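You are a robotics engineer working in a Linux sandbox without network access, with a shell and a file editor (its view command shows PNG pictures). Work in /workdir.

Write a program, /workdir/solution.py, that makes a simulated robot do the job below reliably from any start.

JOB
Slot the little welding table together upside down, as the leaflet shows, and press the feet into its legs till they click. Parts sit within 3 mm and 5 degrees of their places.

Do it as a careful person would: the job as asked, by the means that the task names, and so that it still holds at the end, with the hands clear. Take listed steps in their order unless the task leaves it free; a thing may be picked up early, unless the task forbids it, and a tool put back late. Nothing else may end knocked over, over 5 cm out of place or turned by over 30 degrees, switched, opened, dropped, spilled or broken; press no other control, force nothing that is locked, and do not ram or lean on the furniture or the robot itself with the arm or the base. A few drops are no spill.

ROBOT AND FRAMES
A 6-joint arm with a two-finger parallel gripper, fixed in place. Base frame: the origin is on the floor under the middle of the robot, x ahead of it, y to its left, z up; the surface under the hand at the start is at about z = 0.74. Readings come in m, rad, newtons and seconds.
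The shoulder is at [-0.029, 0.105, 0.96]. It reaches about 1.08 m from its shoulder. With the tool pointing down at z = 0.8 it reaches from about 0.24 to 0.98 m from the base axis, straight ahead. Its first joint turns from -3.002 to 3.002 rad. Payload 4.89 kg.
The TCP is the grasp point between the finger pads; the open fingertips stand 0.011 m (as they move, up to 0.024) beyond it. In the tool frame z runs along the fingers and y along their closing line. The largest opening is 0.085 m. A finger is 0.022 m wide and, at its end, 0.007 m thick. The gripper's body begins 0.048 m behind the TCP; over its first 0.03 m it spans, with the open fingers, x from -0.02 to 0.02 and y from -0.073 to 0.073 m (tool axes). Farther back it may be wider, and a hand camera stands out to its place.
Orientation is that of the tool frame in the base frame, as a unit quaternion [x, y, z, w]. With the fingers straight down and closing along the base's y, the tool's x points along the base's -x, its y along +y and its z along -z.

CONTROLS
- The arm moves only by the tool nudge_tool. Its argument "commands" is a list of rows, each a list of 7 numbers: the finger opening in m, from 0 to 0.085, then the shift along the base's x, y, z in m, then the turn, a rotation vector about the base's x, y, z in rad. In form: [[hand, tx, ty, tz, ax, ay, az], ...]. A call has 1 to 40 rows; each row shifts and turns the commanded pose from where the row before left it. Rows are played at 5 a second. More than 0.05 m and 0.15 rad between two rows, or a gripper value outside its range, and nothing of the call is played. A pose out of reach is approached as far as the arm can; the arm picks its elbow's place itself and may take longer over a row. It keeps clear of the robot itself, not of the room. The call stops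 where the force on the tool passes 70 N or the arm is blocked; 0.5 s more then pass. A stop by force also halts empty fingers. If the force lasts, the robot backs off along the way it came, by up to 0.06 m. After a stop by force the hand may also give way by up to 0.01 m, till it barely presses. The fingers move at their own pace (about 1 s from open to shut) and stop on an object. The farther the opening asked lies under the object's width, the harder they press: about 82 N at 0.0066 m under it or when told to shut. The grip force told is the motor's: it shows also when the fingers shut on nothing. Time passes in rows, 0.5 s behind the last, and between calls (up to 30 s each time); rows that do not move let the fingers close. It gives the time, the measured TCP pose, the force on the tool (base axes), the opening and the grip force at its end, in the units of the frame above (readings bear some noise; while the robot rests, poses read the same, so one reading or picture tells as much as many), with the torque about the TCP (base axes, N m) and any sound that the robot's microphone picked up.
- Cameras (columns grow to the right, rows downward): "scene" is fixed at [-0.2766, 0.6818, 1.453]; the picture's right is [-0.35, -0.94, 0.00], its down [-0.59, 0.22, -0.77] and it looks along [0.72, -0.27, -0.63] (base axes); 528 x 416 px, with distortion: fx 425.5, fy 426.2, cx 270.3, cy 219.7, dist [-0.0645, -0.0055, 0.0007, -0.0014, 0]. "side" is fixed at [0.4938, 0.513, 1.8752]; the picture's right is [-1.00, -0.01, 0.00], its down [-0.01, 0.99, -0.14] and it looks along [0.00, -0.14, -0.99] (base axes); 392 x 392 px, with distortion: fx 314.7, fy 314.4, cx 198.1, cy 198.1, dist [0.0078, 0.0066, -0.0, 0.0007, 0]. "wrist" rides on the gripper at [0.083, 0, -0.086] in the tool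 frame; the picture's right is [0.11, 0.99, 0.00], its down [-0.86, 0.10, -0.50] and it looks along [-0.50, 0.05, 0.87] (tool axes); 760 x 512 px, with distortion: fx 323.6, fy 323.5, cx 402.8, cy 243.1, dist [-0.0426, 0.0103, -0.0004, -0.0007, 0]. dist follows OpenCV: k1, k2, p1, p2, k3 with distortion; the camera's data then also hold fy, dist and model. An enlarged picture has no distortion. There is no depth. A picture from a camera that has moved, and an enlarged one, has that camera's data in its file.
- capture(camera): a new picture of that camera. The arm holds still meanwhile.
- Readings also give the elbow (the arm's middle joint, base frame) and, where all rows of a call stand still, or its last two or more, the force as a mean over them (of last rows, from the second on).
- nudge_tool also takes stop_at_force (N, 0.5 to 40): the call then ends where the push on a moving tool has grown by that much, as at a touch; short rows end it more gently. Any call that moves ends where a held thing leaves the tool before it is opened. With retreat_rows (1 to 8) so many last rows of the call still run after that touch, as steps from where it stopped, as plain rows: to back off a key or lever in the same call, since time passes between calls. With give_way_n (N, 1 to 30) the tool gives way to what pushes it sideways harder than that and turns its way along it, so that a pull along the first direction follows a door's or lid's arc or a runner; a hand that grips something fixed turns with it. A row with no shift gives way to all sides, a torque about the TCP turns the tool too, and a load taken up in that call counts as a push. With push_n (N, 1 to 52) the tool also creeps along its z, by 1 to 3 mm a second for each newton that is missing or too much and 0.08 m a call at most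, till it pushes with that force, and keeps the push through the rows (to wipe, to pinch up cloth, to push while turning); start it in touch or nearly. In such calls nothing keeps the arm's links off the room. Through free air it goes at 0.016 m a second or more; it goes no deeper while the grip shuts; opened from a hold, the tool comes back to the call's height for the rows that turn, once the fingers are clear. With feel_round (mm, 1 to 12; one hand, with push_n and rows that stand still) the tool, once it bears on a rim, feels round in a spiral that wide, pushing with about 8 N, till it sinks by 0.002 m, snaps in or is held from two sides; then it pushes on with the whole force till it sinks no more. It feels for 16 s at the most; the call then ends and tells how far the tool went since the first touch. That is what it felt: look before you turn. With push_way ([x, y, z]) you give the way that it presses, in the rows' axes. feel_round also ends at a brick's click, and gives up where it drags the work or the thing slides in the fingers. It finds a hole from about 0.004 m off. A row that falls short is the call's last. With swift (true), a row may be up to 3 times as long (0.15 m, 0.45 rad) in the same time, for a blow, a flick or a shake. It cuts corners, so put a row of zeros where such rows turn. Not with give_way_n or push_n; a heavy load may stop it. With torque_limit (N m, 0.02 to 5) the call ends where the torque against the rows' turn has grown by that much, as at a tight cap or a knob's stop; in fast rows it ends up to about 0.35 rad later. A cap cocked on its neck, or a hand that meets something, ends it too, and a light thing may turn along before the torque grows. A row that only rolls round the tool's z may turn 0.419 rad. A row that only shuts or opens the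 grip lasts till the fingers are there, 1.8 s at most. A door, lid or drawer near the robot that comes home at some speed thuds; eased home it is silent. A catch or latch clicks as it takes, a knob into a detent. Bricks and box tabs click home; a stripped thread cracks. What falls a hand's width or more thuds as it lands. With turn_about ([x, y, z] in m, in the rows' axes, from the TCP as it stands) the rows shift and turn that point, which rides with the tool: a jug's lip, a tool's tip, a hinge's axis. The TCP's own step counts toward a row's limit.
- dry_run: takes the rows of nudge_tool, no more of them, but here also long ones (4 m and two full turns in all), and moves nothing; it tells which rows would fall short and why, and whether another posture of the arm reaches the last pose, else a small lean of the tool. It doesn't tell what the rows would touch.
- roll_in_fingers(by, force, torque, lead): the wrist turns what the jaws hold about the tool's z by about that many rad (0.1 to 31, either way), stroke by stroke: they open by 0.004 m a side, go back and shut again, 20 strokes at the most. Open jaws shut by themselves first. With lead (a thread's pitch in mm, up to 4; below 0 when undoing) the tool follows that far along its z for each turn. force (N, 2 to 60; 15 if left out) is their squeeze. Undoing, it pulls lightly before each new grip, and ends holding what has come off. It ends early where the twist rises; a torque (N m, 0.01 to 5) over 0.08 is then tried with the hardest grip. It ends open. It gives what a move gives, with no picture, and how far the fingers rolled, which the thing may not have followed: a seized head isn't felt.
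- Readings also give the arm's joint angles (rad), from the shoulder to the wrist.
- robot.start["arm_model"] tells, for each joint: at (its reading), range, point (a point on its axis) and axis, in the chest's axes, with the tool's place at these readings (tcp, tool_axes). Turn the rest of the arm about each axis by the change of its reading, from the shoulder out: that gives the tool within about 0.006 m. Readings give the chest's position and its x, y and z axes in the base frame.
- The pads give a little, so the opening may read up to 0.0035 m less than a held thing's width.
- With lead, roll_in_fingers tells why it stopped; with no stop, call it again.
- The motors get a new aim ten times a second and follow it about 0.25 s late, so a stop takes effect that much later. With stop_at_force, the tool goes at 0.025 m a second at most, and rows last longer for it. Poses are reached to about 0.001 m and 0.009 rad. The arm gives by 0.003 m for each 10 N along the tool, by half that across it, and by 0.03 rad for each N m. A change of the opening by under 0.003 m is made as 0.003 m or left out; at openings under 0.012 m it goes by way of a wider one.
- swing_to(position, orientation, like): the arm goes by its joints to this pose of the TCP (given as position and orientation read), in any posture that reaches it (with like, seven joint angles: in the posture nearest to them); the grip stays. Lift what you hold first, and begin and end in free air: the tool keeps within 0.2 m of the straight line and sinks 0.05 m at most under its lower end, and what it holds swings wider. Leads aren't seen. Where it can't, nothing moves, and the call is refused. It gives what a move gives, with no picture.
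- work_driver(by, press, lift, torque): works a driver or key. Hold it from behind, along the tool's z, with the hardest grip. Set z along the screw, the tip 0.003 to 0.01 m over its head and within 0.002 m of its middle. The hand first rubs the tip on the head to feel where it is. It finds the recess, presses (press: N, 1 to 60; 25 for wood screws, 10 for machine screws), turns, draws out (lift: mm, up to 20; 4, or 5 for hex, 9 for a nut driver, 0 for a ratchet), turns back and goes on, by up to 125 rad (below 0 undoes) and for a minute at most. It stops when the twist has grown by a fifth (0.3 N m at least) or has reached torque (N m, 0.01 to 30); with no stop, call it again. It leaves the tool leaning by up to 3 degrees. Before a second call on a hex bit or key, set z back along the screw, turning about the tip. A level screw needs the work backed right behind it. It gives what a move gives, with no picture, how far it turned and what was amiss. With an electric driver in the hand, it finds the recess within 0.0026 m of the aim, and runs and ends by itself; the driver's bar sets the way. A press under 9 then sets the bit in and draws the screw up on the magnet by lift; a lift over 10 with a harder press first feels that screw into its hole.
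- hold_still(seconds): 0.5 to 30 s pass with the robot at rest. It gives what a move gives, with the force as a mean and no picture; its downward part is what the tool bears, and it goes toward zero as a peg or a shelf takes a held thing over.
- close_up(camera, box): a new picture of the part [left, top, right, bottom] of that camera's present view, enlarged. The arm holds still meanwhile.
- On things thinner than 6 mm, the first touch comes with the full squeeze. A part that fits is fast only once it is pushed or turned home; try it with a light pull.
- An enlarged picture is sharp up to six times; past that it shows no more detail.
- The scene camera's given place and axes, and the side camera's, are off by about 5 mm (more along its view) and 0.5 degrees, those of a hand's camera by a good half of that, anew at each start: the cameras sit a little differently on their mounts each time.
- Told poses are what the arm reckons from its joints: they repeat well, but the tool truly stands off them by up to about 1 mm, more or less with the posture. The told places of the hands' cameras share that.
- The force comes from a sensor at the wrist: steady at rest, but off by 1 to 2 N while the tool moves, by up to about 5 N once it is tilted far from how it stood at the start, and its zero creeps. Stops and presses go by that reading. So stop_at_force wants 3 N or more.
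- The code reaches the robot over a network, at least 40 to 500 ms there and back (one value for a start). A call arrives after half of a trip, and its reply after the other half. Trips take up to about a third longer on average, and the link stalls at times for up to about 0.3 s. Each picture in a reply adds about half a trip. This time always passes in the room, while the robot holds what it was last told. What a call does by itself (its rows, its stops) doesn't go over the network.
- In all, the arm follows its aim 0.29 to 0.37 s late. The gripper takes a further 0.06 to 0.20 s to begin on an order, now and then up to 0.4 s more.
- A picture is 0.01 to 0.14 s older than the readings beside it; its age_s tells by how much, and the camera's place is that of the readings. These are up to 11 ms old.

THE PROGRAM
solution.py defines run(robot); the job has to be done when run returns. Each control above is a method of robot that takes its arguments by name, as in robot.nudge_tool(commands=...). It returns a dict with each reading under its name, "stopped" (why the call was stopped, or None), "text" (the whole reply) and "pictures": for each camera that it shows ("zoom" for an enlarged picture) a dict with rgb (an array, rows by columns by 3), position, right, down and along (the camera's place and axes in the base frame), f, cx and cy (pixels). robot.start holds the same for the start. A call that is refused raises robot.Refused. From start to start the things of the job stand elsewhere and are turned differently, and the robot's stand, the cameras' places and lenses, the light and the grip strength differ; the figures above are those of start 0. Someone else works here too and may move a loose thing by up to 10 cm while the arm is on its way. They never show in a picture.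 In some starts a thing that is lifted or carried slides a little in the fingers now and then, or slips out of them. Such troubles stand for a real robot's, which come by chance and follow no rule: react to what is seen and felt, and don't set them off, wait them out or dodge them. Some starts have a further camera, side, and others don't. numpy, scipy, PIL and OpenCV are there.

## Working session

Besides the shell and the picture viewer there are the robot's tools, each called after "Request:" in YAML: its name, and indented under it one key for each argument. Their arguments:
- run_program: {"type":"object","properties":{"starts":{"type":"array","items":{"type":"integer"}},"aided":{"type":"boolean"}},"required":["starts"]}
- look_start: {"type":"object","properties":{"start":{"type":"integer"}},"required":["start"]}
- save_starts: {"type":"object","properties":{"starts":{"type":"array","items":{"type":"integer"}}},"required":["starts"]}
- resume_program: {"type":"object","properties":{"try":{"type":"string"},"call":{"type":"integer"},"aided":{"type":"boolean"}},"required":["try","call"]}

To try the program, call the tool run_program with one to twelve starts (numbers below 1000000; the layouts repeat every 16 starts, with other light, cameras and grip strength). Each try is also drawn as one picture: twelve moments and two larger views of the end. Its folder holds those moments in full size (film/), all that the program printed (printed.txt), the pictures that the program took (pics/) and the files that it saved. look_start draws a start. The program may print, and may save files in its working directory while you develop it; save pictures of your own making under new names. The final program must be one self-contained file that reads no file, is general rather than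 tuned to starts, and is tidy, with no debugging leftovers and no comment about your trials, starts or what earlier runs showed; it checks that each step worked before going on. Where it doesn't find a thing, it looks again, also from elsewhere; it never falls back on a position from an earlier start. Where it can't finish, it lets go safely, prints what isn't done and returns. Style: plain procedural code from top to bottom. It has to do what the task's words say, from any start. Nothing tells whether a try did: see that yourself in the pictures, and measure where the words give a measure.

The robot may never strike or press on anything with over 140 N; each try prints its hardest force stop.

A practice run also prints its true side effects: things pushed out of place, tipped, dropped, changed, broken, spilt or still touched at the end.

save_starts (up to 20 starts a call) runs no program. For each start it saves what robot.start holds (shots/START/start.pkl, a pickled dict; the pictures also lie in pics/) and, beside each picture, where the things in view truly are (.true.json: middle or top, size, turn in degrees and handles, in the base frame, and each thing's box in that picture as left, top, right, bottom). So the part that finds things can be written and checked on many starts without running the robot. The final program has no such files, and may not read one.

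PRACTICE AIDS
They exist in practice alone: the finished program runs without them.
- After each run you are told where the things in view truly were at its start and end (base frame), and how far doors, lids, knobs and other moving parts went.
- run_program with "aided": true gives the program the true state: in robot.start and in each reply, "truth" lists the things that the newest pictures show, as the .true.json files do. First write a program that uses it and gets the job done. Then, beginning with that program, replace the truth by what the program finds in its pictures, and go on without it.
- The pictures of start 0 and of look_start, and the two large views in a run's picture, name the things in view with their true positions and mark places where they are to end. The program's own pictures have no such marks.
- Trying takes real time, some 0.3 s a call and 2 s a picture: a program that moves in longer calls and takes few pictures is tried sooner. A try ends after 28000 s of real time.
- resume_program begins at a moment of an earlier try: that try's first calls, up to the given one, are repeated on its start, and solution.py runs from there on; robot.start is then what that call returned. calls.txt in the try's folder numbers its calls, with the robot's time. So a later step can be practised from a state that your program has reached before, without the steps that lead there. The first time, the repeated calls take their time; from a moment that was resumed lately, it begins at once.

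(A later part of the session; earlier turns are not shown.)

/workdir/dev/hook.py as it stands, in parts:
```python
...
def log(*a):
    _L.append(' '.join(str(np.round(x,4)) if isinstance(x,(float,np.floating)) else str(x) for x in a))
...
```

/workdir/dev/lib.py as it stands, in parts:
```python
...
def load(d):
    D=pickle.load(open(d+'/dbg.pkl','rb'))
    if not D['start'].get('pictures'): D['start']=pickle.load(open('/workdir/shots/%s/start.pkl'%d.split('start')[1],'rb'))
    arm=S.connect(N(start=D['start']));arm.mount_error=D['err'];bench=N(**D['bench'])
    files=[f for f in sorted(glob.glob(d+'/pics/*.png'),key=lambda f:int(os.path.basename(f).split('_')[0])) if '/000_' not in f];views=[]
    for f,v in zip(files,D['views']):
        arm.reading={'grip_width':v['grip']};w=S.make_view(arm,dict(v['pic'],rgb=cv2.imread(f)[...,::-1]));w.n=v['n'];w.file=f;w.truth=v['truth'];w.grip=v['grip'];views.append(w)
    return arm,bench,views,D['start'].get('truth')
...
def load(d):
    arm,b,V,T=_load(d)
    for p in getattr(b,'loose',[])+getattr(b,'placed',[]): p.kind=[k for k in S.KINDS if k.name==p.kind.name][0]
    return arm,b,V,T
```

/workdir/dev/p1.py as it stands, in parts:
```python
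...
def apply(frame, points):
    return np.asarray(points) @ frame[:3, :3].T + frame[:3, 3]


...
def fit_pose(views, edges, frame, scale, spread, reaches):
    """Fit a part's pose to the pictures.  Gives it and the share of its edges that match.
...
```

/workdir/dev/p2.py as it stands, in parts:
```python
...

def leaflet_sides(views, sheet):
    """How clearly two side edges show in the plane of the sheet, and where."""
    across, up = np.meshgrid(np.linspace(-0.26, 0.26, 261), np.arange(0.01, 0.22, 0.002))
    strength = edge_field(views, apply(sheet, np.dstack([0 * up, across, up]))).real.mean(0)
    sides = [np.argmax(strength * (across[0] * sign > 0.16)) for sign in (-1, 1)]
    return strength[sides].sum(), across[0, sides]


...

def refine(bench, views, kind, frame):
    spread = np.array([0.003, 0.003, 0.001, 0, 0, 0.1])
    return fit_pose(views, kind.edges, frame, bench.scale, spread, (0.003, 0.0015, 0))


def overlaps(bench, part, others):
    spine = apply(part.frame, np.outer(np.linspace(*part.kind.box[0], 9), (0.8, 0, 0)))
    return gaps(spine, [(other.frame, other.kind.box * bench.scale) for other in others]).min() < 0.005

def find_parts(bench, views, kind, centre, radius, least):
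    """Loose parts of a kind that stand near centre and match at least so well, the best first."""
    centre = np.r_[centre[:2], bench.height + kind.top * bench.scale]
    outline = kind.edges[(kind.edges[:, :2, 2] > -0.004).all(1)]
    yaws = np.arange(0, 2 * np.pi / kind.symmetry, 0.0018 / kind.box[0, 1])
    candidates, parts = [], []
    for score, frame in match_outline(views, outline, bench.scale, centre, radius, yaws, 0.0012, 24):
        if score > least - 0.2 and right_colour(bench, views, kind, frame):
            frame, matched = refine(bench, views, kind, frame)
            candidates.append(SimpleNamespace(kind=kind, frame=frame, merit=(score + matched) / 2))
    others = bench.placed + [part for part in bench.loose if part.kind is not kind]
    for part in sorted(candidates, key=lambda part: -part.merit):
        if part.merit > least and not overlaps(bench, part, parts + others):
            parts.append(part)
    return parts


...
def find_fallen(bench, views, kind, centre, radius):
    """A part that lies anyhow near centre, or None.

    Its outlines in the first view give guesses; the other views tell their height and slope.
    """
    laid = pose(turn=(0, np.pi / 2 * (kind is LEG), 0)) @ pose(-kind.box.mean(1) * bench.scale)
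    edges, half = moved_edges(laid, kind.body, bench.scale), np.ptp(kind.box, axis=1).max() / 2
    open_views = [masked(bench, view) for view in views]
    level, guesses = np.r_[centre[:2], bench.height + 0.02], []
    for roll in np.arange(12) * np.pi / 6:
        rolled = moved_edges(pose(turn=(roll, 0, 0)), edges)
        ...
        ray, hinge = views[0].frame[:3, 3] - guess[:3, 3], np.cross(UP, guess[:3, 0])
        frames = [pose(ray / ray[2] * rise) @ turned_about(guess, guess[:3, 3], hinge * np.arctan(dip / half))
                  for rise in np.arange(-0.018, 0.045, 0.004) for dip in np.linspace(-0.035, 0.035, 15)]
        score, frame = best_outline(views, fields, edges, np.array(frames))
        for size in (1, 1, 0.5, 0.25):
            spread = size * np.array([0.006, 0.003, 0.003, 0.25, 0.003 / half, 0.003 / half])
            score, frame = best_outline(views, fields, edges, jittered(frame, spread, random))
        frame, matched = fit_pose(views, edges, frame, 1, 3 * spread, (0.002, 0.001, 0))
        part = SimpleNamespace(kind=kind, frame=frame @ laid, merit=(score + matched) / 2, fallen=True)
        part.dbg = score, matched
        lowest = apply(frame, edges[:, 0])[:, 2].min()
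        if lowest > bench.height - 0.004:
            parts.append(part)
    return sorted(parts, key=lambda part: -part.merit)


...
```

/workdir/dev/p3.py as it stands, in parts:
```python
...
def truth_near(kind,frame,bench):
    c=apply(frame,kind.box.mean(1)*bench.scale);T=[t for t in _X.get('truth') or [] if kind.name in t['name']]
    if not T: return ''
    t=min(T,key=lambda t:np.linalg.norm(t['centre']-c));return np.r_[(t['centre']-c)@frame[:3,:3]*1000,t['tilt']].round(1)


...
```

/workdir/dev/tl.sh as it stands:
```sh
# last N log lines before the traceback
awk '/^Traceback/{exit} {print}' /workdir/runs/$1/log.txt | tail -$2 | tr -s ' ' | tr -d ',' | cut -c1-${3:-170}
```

```bash
cd /workdir && cat dev/p3.py; cat dev/hook.py dev/lib.py dev/res.py dev/sm.py dev/mk.sh dev/lg.sh
```

```text
# ---------------------------------------------------------------- picking

def grips(bench, kind):
    """The ways to hold a part for fitting: a cost and the tool in the part's frame."""
    spot, beyond = kind.grip * bench.scale
    depth = pose(UP * (beyond - fingertip_reach(kind.width * bench.scale)))
    shifts = (0, 0.02, -0.02, 0.04, -0.04, 0.055, -0.055) if kind.symmetry == 2 else (0,)
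    return [(abs(lean) + 8 * abs(shift),
             fingers_down((shift, 0, -spot), 0) @ pose(turn=(0, lean, 0)) @ depth)
            for lean in np.arange(-10, 11) * 0.1 for shift in shifts]


def alike(frame, symmetry):
    return [frame @ spin(2 * np.pi * k / symmetry) for k in range(symmetry)]


def drawn_back(tool, length):
    """The tool moved as nearly upward as it can be without a finger meeting the part."""
    return pose(length * unit(UP - tool[:3, 1] * tool[2, 1])) @ tool


def ease(arm, bench, tool, balls, boxes):
    """How good a tool pose is to work at and to get to; below 0 it will not do."""
    way = [drawn_back(tool, length) for length in (0, 0.045, 0.09)]
    room = 0.006 if reachable(arm, way[0]) and reachable(arm, way[1]) else 0
    for place in way:
        if room > 0:
            room = min(room, clearance(arm, bench, place, balls, boxes))
    return room / 0.006 - 0.1 - 0.03 * abs(posture(arm, tool)[1])


def plan_pick(arm, bench, seat):
    """Choose the part, the grip and the way round that leave the most room at both ends."""
    kind, best = seat.kind, None
    balls = hand_balls(kind.width * bench.scale + FINGER_PLAY)
    for cost, grip in sorted(grips(bench, kind), key=lambda way: way[0]):
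        if best and best.merit > 1.75 - cost:
            break
        boxes = obstacles(bench, seat.base)
        at_seat, target = max(((ease(arm, bench, frame @ grip, balls, boxes), frame)
                               for frame in alike(seat.frame, min(kind.symmetry, 4))),
                              key=lambda choice: choice[0])
        for part in bench.loose:
            for frame in alike(part.frame, kind.symmetry) if part.kind is kind and at_seat > 0 else []:
                at_part = ease(arm, bench, frame @ grip, balls, obstacles(bench, part))
                merit = at_part + at_seat - cost
                if at_part > 0 and (not best or merit > best.merit):
                    best = SimpleNamespace(part=part, frame=frame, grip=grip, target=target, merit=merit)
    return best


def set_fingers(arm, opening):
    arm.opening = opening
    move(arm, [], rest=3)


def squeeze(arm, width):
    set_fingers(arm, max(0, width - 0.009))
    return holds(arm, width)


def holds(arm, width):
    return abs(arm.reading["grip_width"] - 0.97 * width) < 0.0015 + 0.06 * width


def overhead(arm, bench, tool):
    """The tool lifted to where its fingers are above all that stands on the bench."""
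    return within_reach(arm, raised(tool, max(0, bench.height + 0.17 - tool[2, 3])))


def let_go(arm, bench, width):
    """Take the load off, open the fingers a little, rise clear and open them wide."""
    move(arm, [raised(arm.aim, measured(arm)[2, 3] - arm.aim[2, 3] - MM)])
    set_fingers(arm, min(max(width, arm.reading["grip_width"]) + FINGER_PLAY, WIDE_OPEN))
    move(arm, [drawn_back(arm.aim, 0.045)], step=0.015)
    glide(arm, [overhead(arm, bench, arm.aim)])
    set_fingers(arm, WIDE_OPEN)


def look_at(arm, bench, kind, frame):
    """Where a part is that should be at this frame, or None if it is not there."""
    view = photograph(arm, disc(frame[:3, 3], kind.box[0, 1] + 0.03))
    found, matched = refine(bench, [view], kind, frame)
    log('look',matched,(inverse(frame)@found)[:3,3]*1000)
    return found if matched > 0.45 else None


def new_legs(arm, bench):
    """Tells whether a leg has turned up near the hand, where it could be knocked over."""
    legs = find_parts(bench, [photograph(arm)], LEG, arm.aim[:3, 3], 0.22, 0.65)
    new = [leg for leg in legs if not overlaps(bench, leg, bench.loose)]
    if new: log('NEWLEG',[(l.frame[:3,3],l.merit) for l in new])
    remember(bench, new)
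    return bool(new)


def take_hold(arm, bench, frame, grip, width):
    """Bring the open fingers to a part and shut them.  Gives its frame in the tool's, or None."""
    if move(arm, [frame @ grip], step=0.004, rest=2, stop_at_force=6) and squeeze(arm, width):
        in_hand = inverse(grip)
        in_hand[[0, 2], 3] = (inverse(measured(arm)) @ frame)[[0, 2], 3]
        return in_hand
    return None


def pick(arm, bench, plan):
    """Take the planned part.  Gives it with its frame in the tool's, or None."""
    kind, width = plan.part.kind, plan.part.kind.width * bench.scale
    travel(arm, bench, overhead(arm, bench, drawn_back(plan.frame @ plan.grip, 0.045)))
    frame = look_at(arm, bench, kind, plan.frame)
    if frame is None or new_legs(arm, bench):
        return None
    set_fingers(arm, width + FINGER_PLAY)
    above = drawn_back(frame @ plan.grip, 0.045)
    glide(arm, [above])
    in_hand = take_hold(arm, bench, frame, plan.grip, width)
    if in_hand is None:
        let_go(arm, bench, width)
        return None
    bench.loose = [part for part in bench.loose if part is not plan.part]
    move(arm, [above], step=0.01)
    return SimpleNamespace(kind=kind, frame=in_hand, width=width, grip=plan.grip)


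# ---------------------------------------------------------------- fitting

def seats(bench, kind):
    """Where the parts of a kind belong, in the order in which they are put in."""
    if kind is FOOT:
        return [SimpleNamespace(kind=kind, base=leg, side=0 * UP, frame=raised(leg.frame, 0.014 * bench.scale))
                for leg in bench.placed if leg.kind is LEG]
    if kind is LONG_RIB:
        places = [((0, y, 32), 0, (0, np.sign(y), 0)) for y in (46, 76, -46, -76)]
    elif kind is CROSS_RIB:
        places = [((x, 0, 32), np.pi / 2, (0, 0, 0)) for x in (76, 106, -76, -106)]
    else:
        places = [((91 * x, 61 * y, 110), 0, (-x, -y, 0)) for x in (1, -1) for y in (1, -1)]
    return [SimpleNamespace(kind=kind, base=None, side=bench.plate[:3, :3] @ side,
                            frame=bench.plate @ pose(np.array(top) * MM * bench.scale, UP * yaw))
            for top, yaw, side in places]


def offering(bench, held, target, shift, tilt=(0, 0, 0)):
    """The tool pose that holds the part so far from its seat, tipped about its underside."""
    underside = apply(target, UP * held.kind.box[2, 0] * bench.scale)
    return pose(shift) @ turned_about(target, underside, tilt) @ inverse(held.frame)


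def offset_from_seat(arm, bench, held, target):
    underside = UP * held.kind.box[2, 0] * bench.scale
    return apply(measured(arm) @ held.frame, underside) - apply(target, underside)


def look_in_hand(arm, bench, held):
    """Measure how the part sits between the fingers; it may have slid."""
    kind, frame = held.kind, measured(arm) @ held.frame
    view = photograph(arm, apply(frame, corners(kind.box * bench.scale + [-0.015, 0.015])))
    spread = np.array([0.004, 0.0006, 0.003, 0.004, 0.02, 0.004])
    best, frame = 0.35, view.tool @ held.frame
    for slide in np.arange(-0.003, kind.grip.sum(), 0.003):
        guess = raised(view.tool @ held.frame, -slide)
        found, matched = fit_pose([view], kind.edges, guess, bench.scale, spread, (0.004, 0.002, 0.001, 0.0005, 0))
        merit = matched + 0.15 * (abs(slide) < MM)
        if merit > best:
            best, frame = merit, found
    d=inverse(view.tool@held.frame)@frame;log('inhand',best,d[:3,3]*1000,turn_between(np.eye(4),d)*1000,'T',truth_near(kind,frame,bench))
    held.frame = inverse(view.tool) @ frame
    return best > 0.35


def grip_afresh(arm, bench, held, target):
    """Rest the part on its seat, loosen the fingers and take it again as planned."""
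    move(arm, [offering(bench, held, target, -0.004 * UP)], step=0.002, stop_at_force=4)
    resting = raised(target, offset_from_seat(arm, bench, held, target)[2])
    log('REGRIP',offset_from_seat(arm, bench, held, target)*1000)
    set_fingers(arm, max(held.width + 0.005, 0.012))
    move(arm, [resting @ held.grip], step=0.004, rest=2, stop_at_force=6)
    squeeze(arm, held.width)
    held.frame = inverse(measured(arm)) @ resting


def insert(arm, bench, held, target, side):
    """Lower the part into its seat.  Without a lead-in it goes in tipped, low edge first."""
    kind, rim = held.kind, held.kind.depth * bench.scale
    tilt = np.cross(UP, side) * kind.tilt

    def at(across, height, tipped=1.0):
        return offering(bench, held, target, side * across + UP * height, tilt * tipped)

    move(arm, [at(-0.002, rim + 0.007)], rest=2, stop_at_force=8)
    if kind.tilt:
        move(arm, [at(-0.002, rim - 0.004)], step=0.001, stop_at_force=4)
        touch = offset_from_seat(arm, bench, held, target)[2]
        log('touch',(touch-rim)*1000)
        low = max(touch - 0.003, rim - 0.005)
        sweep = [at(-0.002, low + 0.001), at(kind.sweep, low), at(kind.sweep / 2, low - 0.002)]
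        righting = [at(0, low - 0.003, tipped) for tipped in (0.8, 0.6, 0.4, 0.2, 0)]
        if not (move(arm, sweep, step=0.001) and move(arm, righting)):
            return False
    move(arm, [at(0, -0.012, 0)], step=0.002, stop_at_force=20)
    log('pushed',offset_from_seat(arm, bench, held, target)*1000)
    return holds(arm, held.width) and offset_from_seat(arm, bench, held, target)[2] < 0.0025


def press_till_click(arm):
    """Push straight down, a little harder each time, until the click is heard."""
    for _ in range(20):
        if "snap" in arm.heard or "click" in arm.heard:
            log('click',arm.reading["ft_force"])
            return True
        if arm.reading["ft_force"][2] > 58:
            break
        move(arm, [raised(arm.aim, -0.002)], rest=1)
    log('NOCLICK',arm.reading["ft_force"])
    return False


def carry_and_insert(arm, bench, held, target, side):
    hover = UP * (held.kind.depth * bench.scale + 0.008)
    travel(arm, bench, offering(bench, held, target, hover + 0.03 * UP), held)
    for attempt in range(4):
        if holds(arm, held.width):
            move(arm, [offering(bench, held, target, hover)], rest=2, stop_at_force=6)
        if not holds(arm, held.width):
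            return False
        seen = look_in_hand(arm, bench, held)
        if attempt == 2 or attempt == 0 and (not seen or distance(held.frame, inverse(held.grip)) > 0.007):
            grip_afresh(arm, bench, held, target)
        elif insert(arm, bench, held, target, side):
            return True
        move(arm, [raised(arm.aim, hover[2] - offset_from_seat(arm, bench, held, target)[2])], step=0.008)
    return False


def fit_part(arm, bench, seat):
    kind = seat.kind
    arm.heard = ""
    for attempt in range(3):
        plan = plan_pick(arm, bench, seat)
        log('PLAN',kind.name,plan and np.r_[plan.merit,plan.frame[:3,3]*1000,plan.grip[0,2],plan.grip[0,3]*1000])
        held = plan and pick(arm, bench, plan)
        if not held:
            survey(arm, bench, [kind])
            continue
        if not (holds(arm, held.width) and carry_and_insert(arm, bench, held, plan.target, seat.side)):
            dropped(arm, bench, held)
        if kind is FOOT:
            press_till_click(arm)
        let_go(arm, bench, held.width)
        frame = look_at(arm, bench, kind, seat.frame)
        bench.placed.append(SimpleNamespace(kind=kind, frame=seat.frame))
        new_legs(arm, bench)
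        return
    raise Trouble("no part")


def dropped(arm, bench, held):
    p=arm.aim[:3,3].copy();n=_X['n'];print('DROP',held.kind.name,'call',n,p,round(p[2]-bench.height,3),arm.reading['grip_width'])
    let_go(arm,bench,held.width);p[2]=bench.height+.02
    for roll,slant in((0,0),(-1.5,.3),(1.5,-.3)):
        travel(arm,bench,viewpoint(arm,bench,p,.36,roll,slant));photograph(arm,disc(p,.2))
    print([(t['centre'],t['tilt'],t['foot_top_z']) for t in _X['truth'] if t['tilt']>2])
    raise Trouble("dropped")


def truth_near(kind,frame,bench):
    c=apply(frame,kind.box.mean(1)*bench.scale);T=[t for t in _X.get('truth') or [] if kind.name in t['name']]
    if not T: return ''
    t=min(T,key=lambda t:np.linalg.norm(t['centre']-c));return np.r_[(t['centre']-c)@frame[:3,:3]*1000,t['tilt']].round(1)


def run(robot):
    arm = connect(robot)
    bench = SimpleNamespace(loose=[], placed=[], fixtures=[])
    views = find_plate(arm, bench)
    bench.steel = colour_at(views, apply(bench.plate, disc(0 * UP, 0.07)))
    survey(arm, bench, KINDS)
    for part in bench.loose:
        log(part.kind.name,part.frame[:3,3]*1000,np.degrees(heading(part.frame[:3,0])),part.merit)
        if part.kind.symmetry == 2:
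            rack = [part.kind.box[0] * 0.9, (-0.03, 0.03), (-0.045, -0.03)]
            bench.fixtures.append((part.frame, np.array(rack) * bench.scale))
    for kind in KINDS:
        for seat in seats(bench, kind):
            fit_part(arm, bench, seat)
    travel(arm, bench, viewpoint(arm, bench, bench.plate[:3, 3], 0.4))

# ---- debugging hooks
import pickle as _pk, time as _tm, traceback as _tb
np.set_printoptions(precision=2,suppress=True,linewidth=200)
_V=[];_L=[];_X={}
def log(*a):
    _L.append(' '.join(str(np.round(x,4)) if isinstance(x,(float,np.floating)) else str(x) for x in a))
class _R:
    def __init__(s,r): s._r=r;s.start=r.start;s.Refused=r.Refused;s.n=0
    def __getattr__(s,k):
        def f(**kw):
            r=getattr(s._r,k)(**kw);s.n+=1;_X['n']=s.n;_X['truth']=r.get('truth')
            if 'position' in r:
                ex={a:b for a,b in r.items() if a not in('stopped','text','clock','position','orientation','ft_force','ft_torque','grip_width','finger_force','joint angles','elbow',"joints allow a turn about the tool's z of",'chest position','chest axes','truth','pictures','mean force') and not a.startswith('stopped in')}
                log(f'  #{s.n}',r['clock'],len(kw.get('commands',[])),r['position'],r['ft_force'],r['ft_torque'],r['grip_width'],r['finger_force'],(r['stopped'] or '')[:110].replace('the force on the tool changed by as much as was asked; the commanded pose now lies on the ','F '),ex or '')
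            return r
        return f
_mv=make_view
def make_view(arm,picture):
    v=_mv(arm,picture);_X['arm']=arm
    _V.append(dict(n=_X.get('n'),pic={k:x for k,x in picture.items() if k!='rgb'},grip=arm.reading['grip_width'],truth=_X.get('truth')));log(f'  #{_X.get("n")} picture')
    v.n=_X.get('n');return v
_cal=calibrate
def calibrate(arm,bench,views,reaches):
    r=_cal(arm,bench,views,reaches);_X['bench']=bench
    log('calib',len(views),r,bench.plate[:3,3]*1000,np.degrees(heading(bench.plate[:3,0])),bench.plate[:2,2]*1000,bench.scale,arm.mount_error[:3,3]*1000,turn_between(np.eye(4),arm.mount_error)*1000);return r
_run=run
def run(robot):
    t=_tm.process_time()
    robot=_R(robot)
    try: _run(robot)
    except Exception: log(_tb.format_exc());print(_tb.format_exc()[-60:])
    finally:
        log('cpu',_tm.process_time()-t)
        a=_X.get('arm');b=_X.get('bench')
        _pk.dump(dict(views=_V,start=robot.start,err=a and a.mount_error,bench=b and {k:v for k,v in vars(b).items() if k!='views'}),open('dbg.pkl','wb'))
        open('log.txt','w').write('\n'.join(_L)+'\n')
import pickle,cv2,numpy as np,sys,glob,json,types,os
sys.path.insert(0,'/workdir/dev');from mont import mont
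from types import SimpleNamespace as N
np.set_printoptions(precision=2,suppress=True,linewidth=200)
S=types.ModuleType('S');exec(compile(''.join(open(f).read() for f in sorted(glob.glob('/workdir/dev/p[0-9].py'))),'/workdir/solution.py','exec'),S.__dict__)
def load(d):
    D=pickle.load(open(d+'/dbg.pkl','rb'))
    if not D['start'].get('pictures'): D['start']=pickle.load(open('/workdir/shots/%s/start.pkl'%d.split('start')[1],'rb'))
    arm=S.connect(N(start=D['start']));arm.mount_error=D['err'];bench=N(**D['bench'])
    files=[f for f in sorted(glob.glob(d+'/pics/*.png'),key=lambda f:int(os.path.basename(f).split('_')[0])) if '/000_' not in f];views=[]
    for f,v in zip(files,D['views']):
        arm.reading={'grip_width':v['grip']};w=S.make_view(arm,dict(v['pic'],rgb=cv2.imread(f)[...,::-1]));w.n=v['n'];w.file=f;w.truth=v['truth'];w.grip=v['grip'];views.append(w)
    return arm,bench,views,D['start'].get('truth')
def bgr(im,g=.7): return np.ascontiguousarray((255*(np.clip(im[...,::-1],0,255)/255.)**g).astype(np.uint8))
def draw(v,K,f,s,im=None,g=.5,c=(0,255,0)):
    im=bgr(v.lens['rgb'],g) if im is None else im
    h=S.find_edges(v,K.edges,f,s,0)
    if h:
        for e,m in zip(K.edges[h.shown],h.matched):
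            p=(S.project(v.lens,v.frame,S.apply(f,e[:2]*s))*16).astype(int);cv2.line(im,tuple(p[0].tolist()),tuple(p[1].tolist()),c if m else (0,0,255),1,cv2.LINE_AA,4)
    return im
def crop(im,v,p,r):
    c=S.project(v.lens,v.frame,p).astype(int);r=int(r*v.lens['f']/np.linalg.norm(p-v.frame[:3,3]))
    return cv2.getRectSubPix(im,(2*r,2*r),(float(c[0]),float(c[1])))
_load=load
def load(d):
    arm,b,V,T=_load(d)
    for p in getattr(b,'loose',[])+getattr(b,'placed',[]): p.kind=[k for k in S.KINDS if k.name==p.kind.name][0]
    return arm,b,V,T
"""build a solution.py that resumes with the bench of an earlier run: res.py RUN script.py"""
import sys,pickle,glob,base64,zlib
D=pickle.load(open(f'/workdir/runs/{sys.argv[1]}/dbg.pkl','rb'))
st={k:v for k,v in D['start'].items() if k not in('truth','text')}
st['pictures']={c:{k:v for k,v in p.items() if k!='rgb'} for c,p in st['pictures'].items()}
blob=base64.b64encode(zlib.compress(pickle.dumps((st,D['err'],D['bench'])))).decode()
src=''.join(open(f).read() for f in sorted(glob.glob('/workdir/dev/p[0-9].py')))
src+=f'''
def restore(robot):
    import pickle,base64,zlib
    st,err,b=pickle.loads(zlib.decompress(base64.b64decode({blob!r})))
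    st['pictures']['wrist']['rgb']=np.zeros((512,760,3),np.uint8)
    now=robot.hold_still(seconds=.5);robot.start=st;arm=connect(robot);arm.reading=now;arm.aim=measured(arm);arm.mount_error=err
    arm.opening=max(0,now['grip_width']-.009) if now['finger_force']>5 else min(.085,now['grip_width'])
    bench=SimpleNamespace(**b);_X['bench']=bench;_X['arm']=arm
    for p in bench.loose+bench.placed: p.kind=[k for k in KINDS if k.name==p.kind.name][0]
    return arm,bench
'''+open(sys.argv[2]).read()+open('/workdir/dev/hook.py').read()
open('/workdir/solution.py','w').write(src)
"""short summary of runs: sm.py GLOB"""
import sys,glob,re,numpy as np
num=lambda l:[float(x) for x in re.findall(r'-?\d+\.?\d*(?:e[-+]?\d+)?',l)]
for d in sorted(glob.glob('/workdir/runs/'+sys.argv[1]+'*'),key=lambda d:(d.split('_')[0],int(d.split('start')[1]))):
    L=open(d+'/log.txt').read().split('\n');o=[];n=0;kind='';plans=0;cl=[];grip=0
    for l in L:
        v=num(l)
        if l.startswith('  #'):
            n=int(v[0])
            if 'passed its limit' in l or 'blocked' in l or 'left the tool' in l or 'out of reach' in l or ('heard' in l and 'snap' not in l): o.append(f'#{n} '+l[l.rindex(']')+1:][:75] if 'reach' not in l else f'#{n} reach')
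            if len(v)>13: grip=max(grip,v[13])
        elif l.startswith('PLAN'):
            kind=l[5:8];plans+=1
            if not v or v[0]<1.2: o.append(f'#{n} plan {kind} {v and (v[0],v[4],round(v[5]))}')
        elif l.startswith('look') and (v[0]<.6 or max(map(abs,v[1:]))>2): o.append(f'#{n} look {kind} {np.round(v,1).tolist()}')
        elif l.startswith('inhand') and (v[0]<.6 or max(map(abs,v[1:4]))>2.5 or abs(v[5])>30 or v[7:] and max(map(abs,v[7:]))>3.2): o.append(f'#{n} hand {kind} {v[0]:.2f} x{v[1]:.1f} z{v[3]:.1f} p{v[5]:.0f} T{v[7:]}')
        elif l.startswith('pushed') and abs(v[2])>2: o.append(f'#{n} pushed {kind} {v[2]}')
        elif l.startswith('click'): cl.append(round(v[2]))
        elif re.match('[A-Z]{4}',l): o.append(f'#{n} '+re.sub(' +',' ',l)[:110])
    print(d.split('/')[-1],'plans',plans,'grip',grip,'clicks',cl,'|',' | '.join(o))
cd /workdir && cat dev/p[0-9].py dev/hook.py > solution.py && python3 -m py_compile solution.py
# log lines of calls A..B
awk -v a=$2 -v b=$3 '/^  #/{n=substr($1,2)+0} n>=a&&n<=b' /workdir/runs/$1/log.txt | tr -s ' ' | tr -d ',' | cut -c1-${4:-140}
```

```bash
cd /workdir && sed -n 325,352p dev/p1.py; ls runs; ls runs/011_start12
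```

```text
def glide(arm, goals):
    """Move through free air, where the readings also correct the record of the aim."""
    done = move(arm, goals, rest=2)
    if done:
        here = measured(arm)
        astray = distance(arm.aim, here) > 0.003 or np.abs(arm.aim - here)[:3, :3].max() > 0.025
        arm.aim = blend(arm.aim, here, 1 if astray else 0.2)
        if astray:
            done = move(arm, goals[-1:], rest=2)
    return done


def route(arm, goal, height):
    """Up, round the robot at a safe height without overwinding the wrist, and down."""
    ends = []
    for tool in (arm.aim, goal):
        top = within_reach(arm, raised(tool, max(0, height - tool[2, 3])))
        offset = top[:3, 3] - arm.shoulder
        local = spin(-heading(offset)) @ top
        axis = np.cross(-UP, local[:3, 2])
        lean = unit(axis) * np.arctan2(np.linalg.norm(axis), -local[2, 2])
        roll = posture(arm, tool)[1]
        roll += wrap(np.pi - heading((pose(turn=-lean) @ local)[:3, 0]) - roll)
        ends.append([heading(offset), np.hypot(*offset[:2]), offset[2], roll, *lean])
    change = np.abs(np.subtract(*ends))
    count = int(max(np.linalg.norm(change[:3]) / 0.04, (change[0] + change[3:].sum()) / 0.13))
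002_start1
004_start14
005_start1
006_start1
007_start10
007_start13
007_start14
007_start22
007_start3
007_start4
007_start8
007_start9
008_start1
009_start0
009_start10
009_start2
009_start3
009_start4
009_start9
010_start3
011_start10
011_start11
011_start12
011_start13
011_start14
011_start15
011_start4
011_start5
011_start6
011_start7
011_start8
011_start9
012_start14
013_start14
calls.txt
dbg.pkl
film
film.png
log.txt
pics
printed.txt
solution.py
```

View /workdir/start0/pics/000_scene.png

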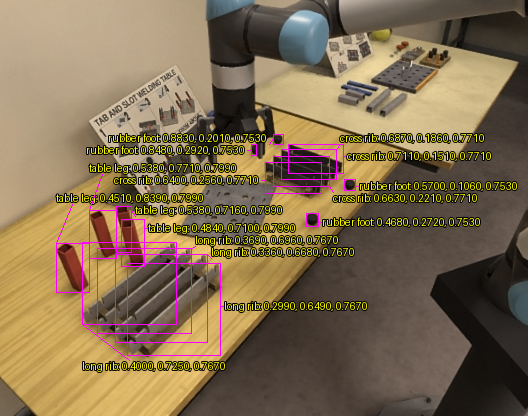

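```bash
cd /workdir && cat dev/x2.py; sh dev/tl.sh 013_start14 30 | cut -c1-150; tail -5 runs/011_start12/printed.txt | cut -c1-300; python3 - <<'E'
import json
for s in (0,4,14):
    T=json.load(open(f'/workdir/shots/{s}/pics/000_scene.true.json'))
    T=T if isinstance(T,list) else T.get('things',T)
    print([ (t['name'],t.get('size')) for t in T if not any(k in t['name'] for k in('rubber','leg'))][:14:2])
E
```

```text
def run(robot):
    arm,bench=restore(robot)
    g=arm.aim.copy()
    F=pose(np.r_[g[:2,3],.7859],UP*heading(g[:3,0]))
    g2=F@pose((-.07,0,0.004))@inverse(F)@g
    move(arm,[raised(g,.03),raised(g2,.03)]);move(arm,[g2],step=.004,stop_at_force=6);squeeze(arm,.004)
    def rep(n): print(n,((measured(arm)-g2)[:3,3]@F[:3,:3]*1000).round(1),(np.array(arm.reading['ft_force'])@F[:3,:3]).round(),arm.reading['grip_width'])
    for a in np.arange(.04,.33,.04):
        ok=move(arm,[turned_about(g2,apply(F,(.06,0,-.03)),F[:3,1]*a)],step=.002,rest=2);rep(round(a,2))
        if not ok or abs(arm.reading['ft_force'][2])>55: break
    print([t for t in robot.capture(camera='wrist')['truth'] if t['name']=='cross rib'][-1])
 #1 317.9 0 [0.7688 0.032 0.7897] [0.7 -0.3 0.6] [0.05 0.07 0.02] 0.0151 0.1 
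 #2 319.3 3 [0.8338 0.0583 0.823] [0.1 0.2 -0.1] [-0.03 -0.01 0.01] 0.0151 0.1 
 #3 321.7 8 [0.8338 0.0581 0.7927] [0.3 0.2 0.0] [-0.01 0.02 0.02] 0.0151 0.1 
 #4 323.9 3 [0.8338 0.0583 0.7929] [0.1 1.1 -0.3] [0.0 0.07 0.07] 0.0036 64.4 
 #5 325.7 5 [0.8332 0.0579 0.7937] [7.6 2.7 -9.3] [-0.21 0.31 0.2] 0.0041 63.8 
 #6 327.5 5 [0.832 0.0577 0.7953] [10.6 2.0 -15.4] [-0.14 0.34 0.05] 0.0041 63.7 
 #7 329.3 5 [0.831 0.0574 0.7974] [15.1 3.8 -21.4] [-0.27 0.3 0.0] 0.0041 64.0 
 #8 331.1 5 [0.8296 0.0568 0.7998] [18.6 3.4 -28.8] [0.14 -0.54 0.05] 0.0036 64.2 
 #9 332.9 5 [0.8281 0.0561 0.8022] [21.4 5.1 -30.8] [-0.15 -0.1 0.0] 0.0036 64.3 
 #10 334.7 5 [0.821 0.0579 0.8185] [-1.7 10.3 -8.2] [0.45 -0.71 0.98] 0.0041 64.0 
 #11 336.5 5 [0.8185 0.057 0.8238] [-0.3 9.0 -6.6] [0.5 -0.67 1.03] 0.0041 63.5 
 #12 338.3 5 [0.816 0.0551 0.8289] [-1.5 9.3 -7.2] [0.4 -0.69 0.88] 0.0041 64.0 
cpu 0.0551
[([0.262, 0.7, 0.762], 90, [0.76, 0.764])]
ed
    raise Trouble("dropped")
<run_path>.Trouble: dropped

[('long rib', [0.249, 0.004, 0.042]), ('long rib', [0.249, 0.004, 0.042]), ('long rib', [0.249, 0.004, 0.042]), ('long rib', [0.249, 0.004, 0.042])]
[('long rib', [0.233, 0.004, 0.039]), ('long rib', [0.233, 0.004, 0.039]), ('long rib', [0.233, 0.004, 0.039]), ('long rib', [0.233, 0.004, 0.039])]
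[('long rib', [0.227, 0.004, 0.038]), ('long rib', [0.227, 0.004, 0.038]), ('long rib', [0.227, 0.004, 0.038]), ('long rib', [0.227, 0.004, 0.038])]
```

```bash
cd /workdir && cp dev/p3.py dev/old_p3.txt && cp dev/p2.py dev/old_p2.txt && python3 - <<'E'
import re
s=open('dev/p2.py').read()
s=s.replace('''def refine(bench, views, kind, frame):
    spread = np.array([0.003, 0.003, 0.001, 0, 0, 0.1])
    return fit_pose(views, kind.edges, frame, bench.scale, spread, (0.003, 0.0015, 0))
''','''def refine(bench, views, kind, frame):
    if frame[2, 2] > 0.999:
        edges, spread = kind.edges, (0.003, 0.003, 0.001, 0, 0, 0.1)
    else:
        edges, spread = kind.body, (0.0004, 0.0004, 0.0004, 0.004, 0.004, 0.004)
    return fit_pose(views, edges, frame, bench.scale, np.array(spread), (0.003, 0.0015, 0))
''')
s=s.replace("candidates.append(SimpleNamespace(kind=kind, frame=frame, merit=(score + matched) / 2))","candidates.append(new_part(kind, frame, (score + matched) / 2))")
s=s.replace('''def leaflet_sides(''','''def new_part(kind, frame, merit=1.0, fallen=False):
    """merit: how well it matched the pictures.  stuck_at: where it was pulled in vain."""
    return SimpleNamespace(kind=kind, frame=frame, merit=merit, fallen=fallen, stuck_at=[])


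def leaflet_sides(''',1)
s=s.replace('''    """A part that lies anyhow near centre, or None.
''','''    """The part of a kind that lies anyhow near centre, as a list of one or none.
''')
s=s.replace('''        part = SimpleNamespace(kind=kind, frame=frame @ laid, merit=(score + matched) / 2, fallen=True)
        part.dbg = score, matched
        lowest = apply(frame, edges[:, 0])[:, 2].min()
        if lowest > bench.height - 0.004:
            parts.append(part)
    return sorted(parts, key=lambda part: -part.merit)
''','''        part = new_part(kind, frame @ laid, (score + matched) / 2, fallen=True)
        lowest = apply(frame, edges[:, 0])[:, 2].min()
        if lowest > bench.height - 0.004 and not coincides(part, bench.loose + bench.placed):
            parts.append(part)
    parts.sort(key=lambda part: -part.merit)
    log('FALLEN',[(round(p.merit,2),truth_near(kind,p.frame,bench)) for p in parts[:1]])
    return [part for part in parts[:1] if part.merit > 0.63]
''')
s=s.replace('''def find_parts(bench''','''def coincides(part, others):
    """Tells whether the part lies in the very place of one of the others."""
    spine = np.linspace(*part.kind.box.T, 5) * (np.ptp(part.kind.box, axis=1) > 0.1) 
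    return overlaps_much(part, others)


def find_parts(bench''',1) if False else s
open('dev/p2.py','w').write(s)
E
grep -n "overlaps" dev/p*.py
```

```text
dev/p2.py:57:def overlaps(bench, part, others):
dev/p2.py:74:        if part.merit > least and not overlaps(bench, part, parts + others):
dev/p2.py:145:    bench.loose = [part for part in bench.loose if not overlaps(bench, part, parts)] + parts
dev/p2.py:182:                if missing(bench, kind) > 0 and not overlaps(bench, guess, bench.loose):
dev/p3.py:93:    new = [leg for leg in legs if not overlaps(bench, leg, bench.loose)]
```

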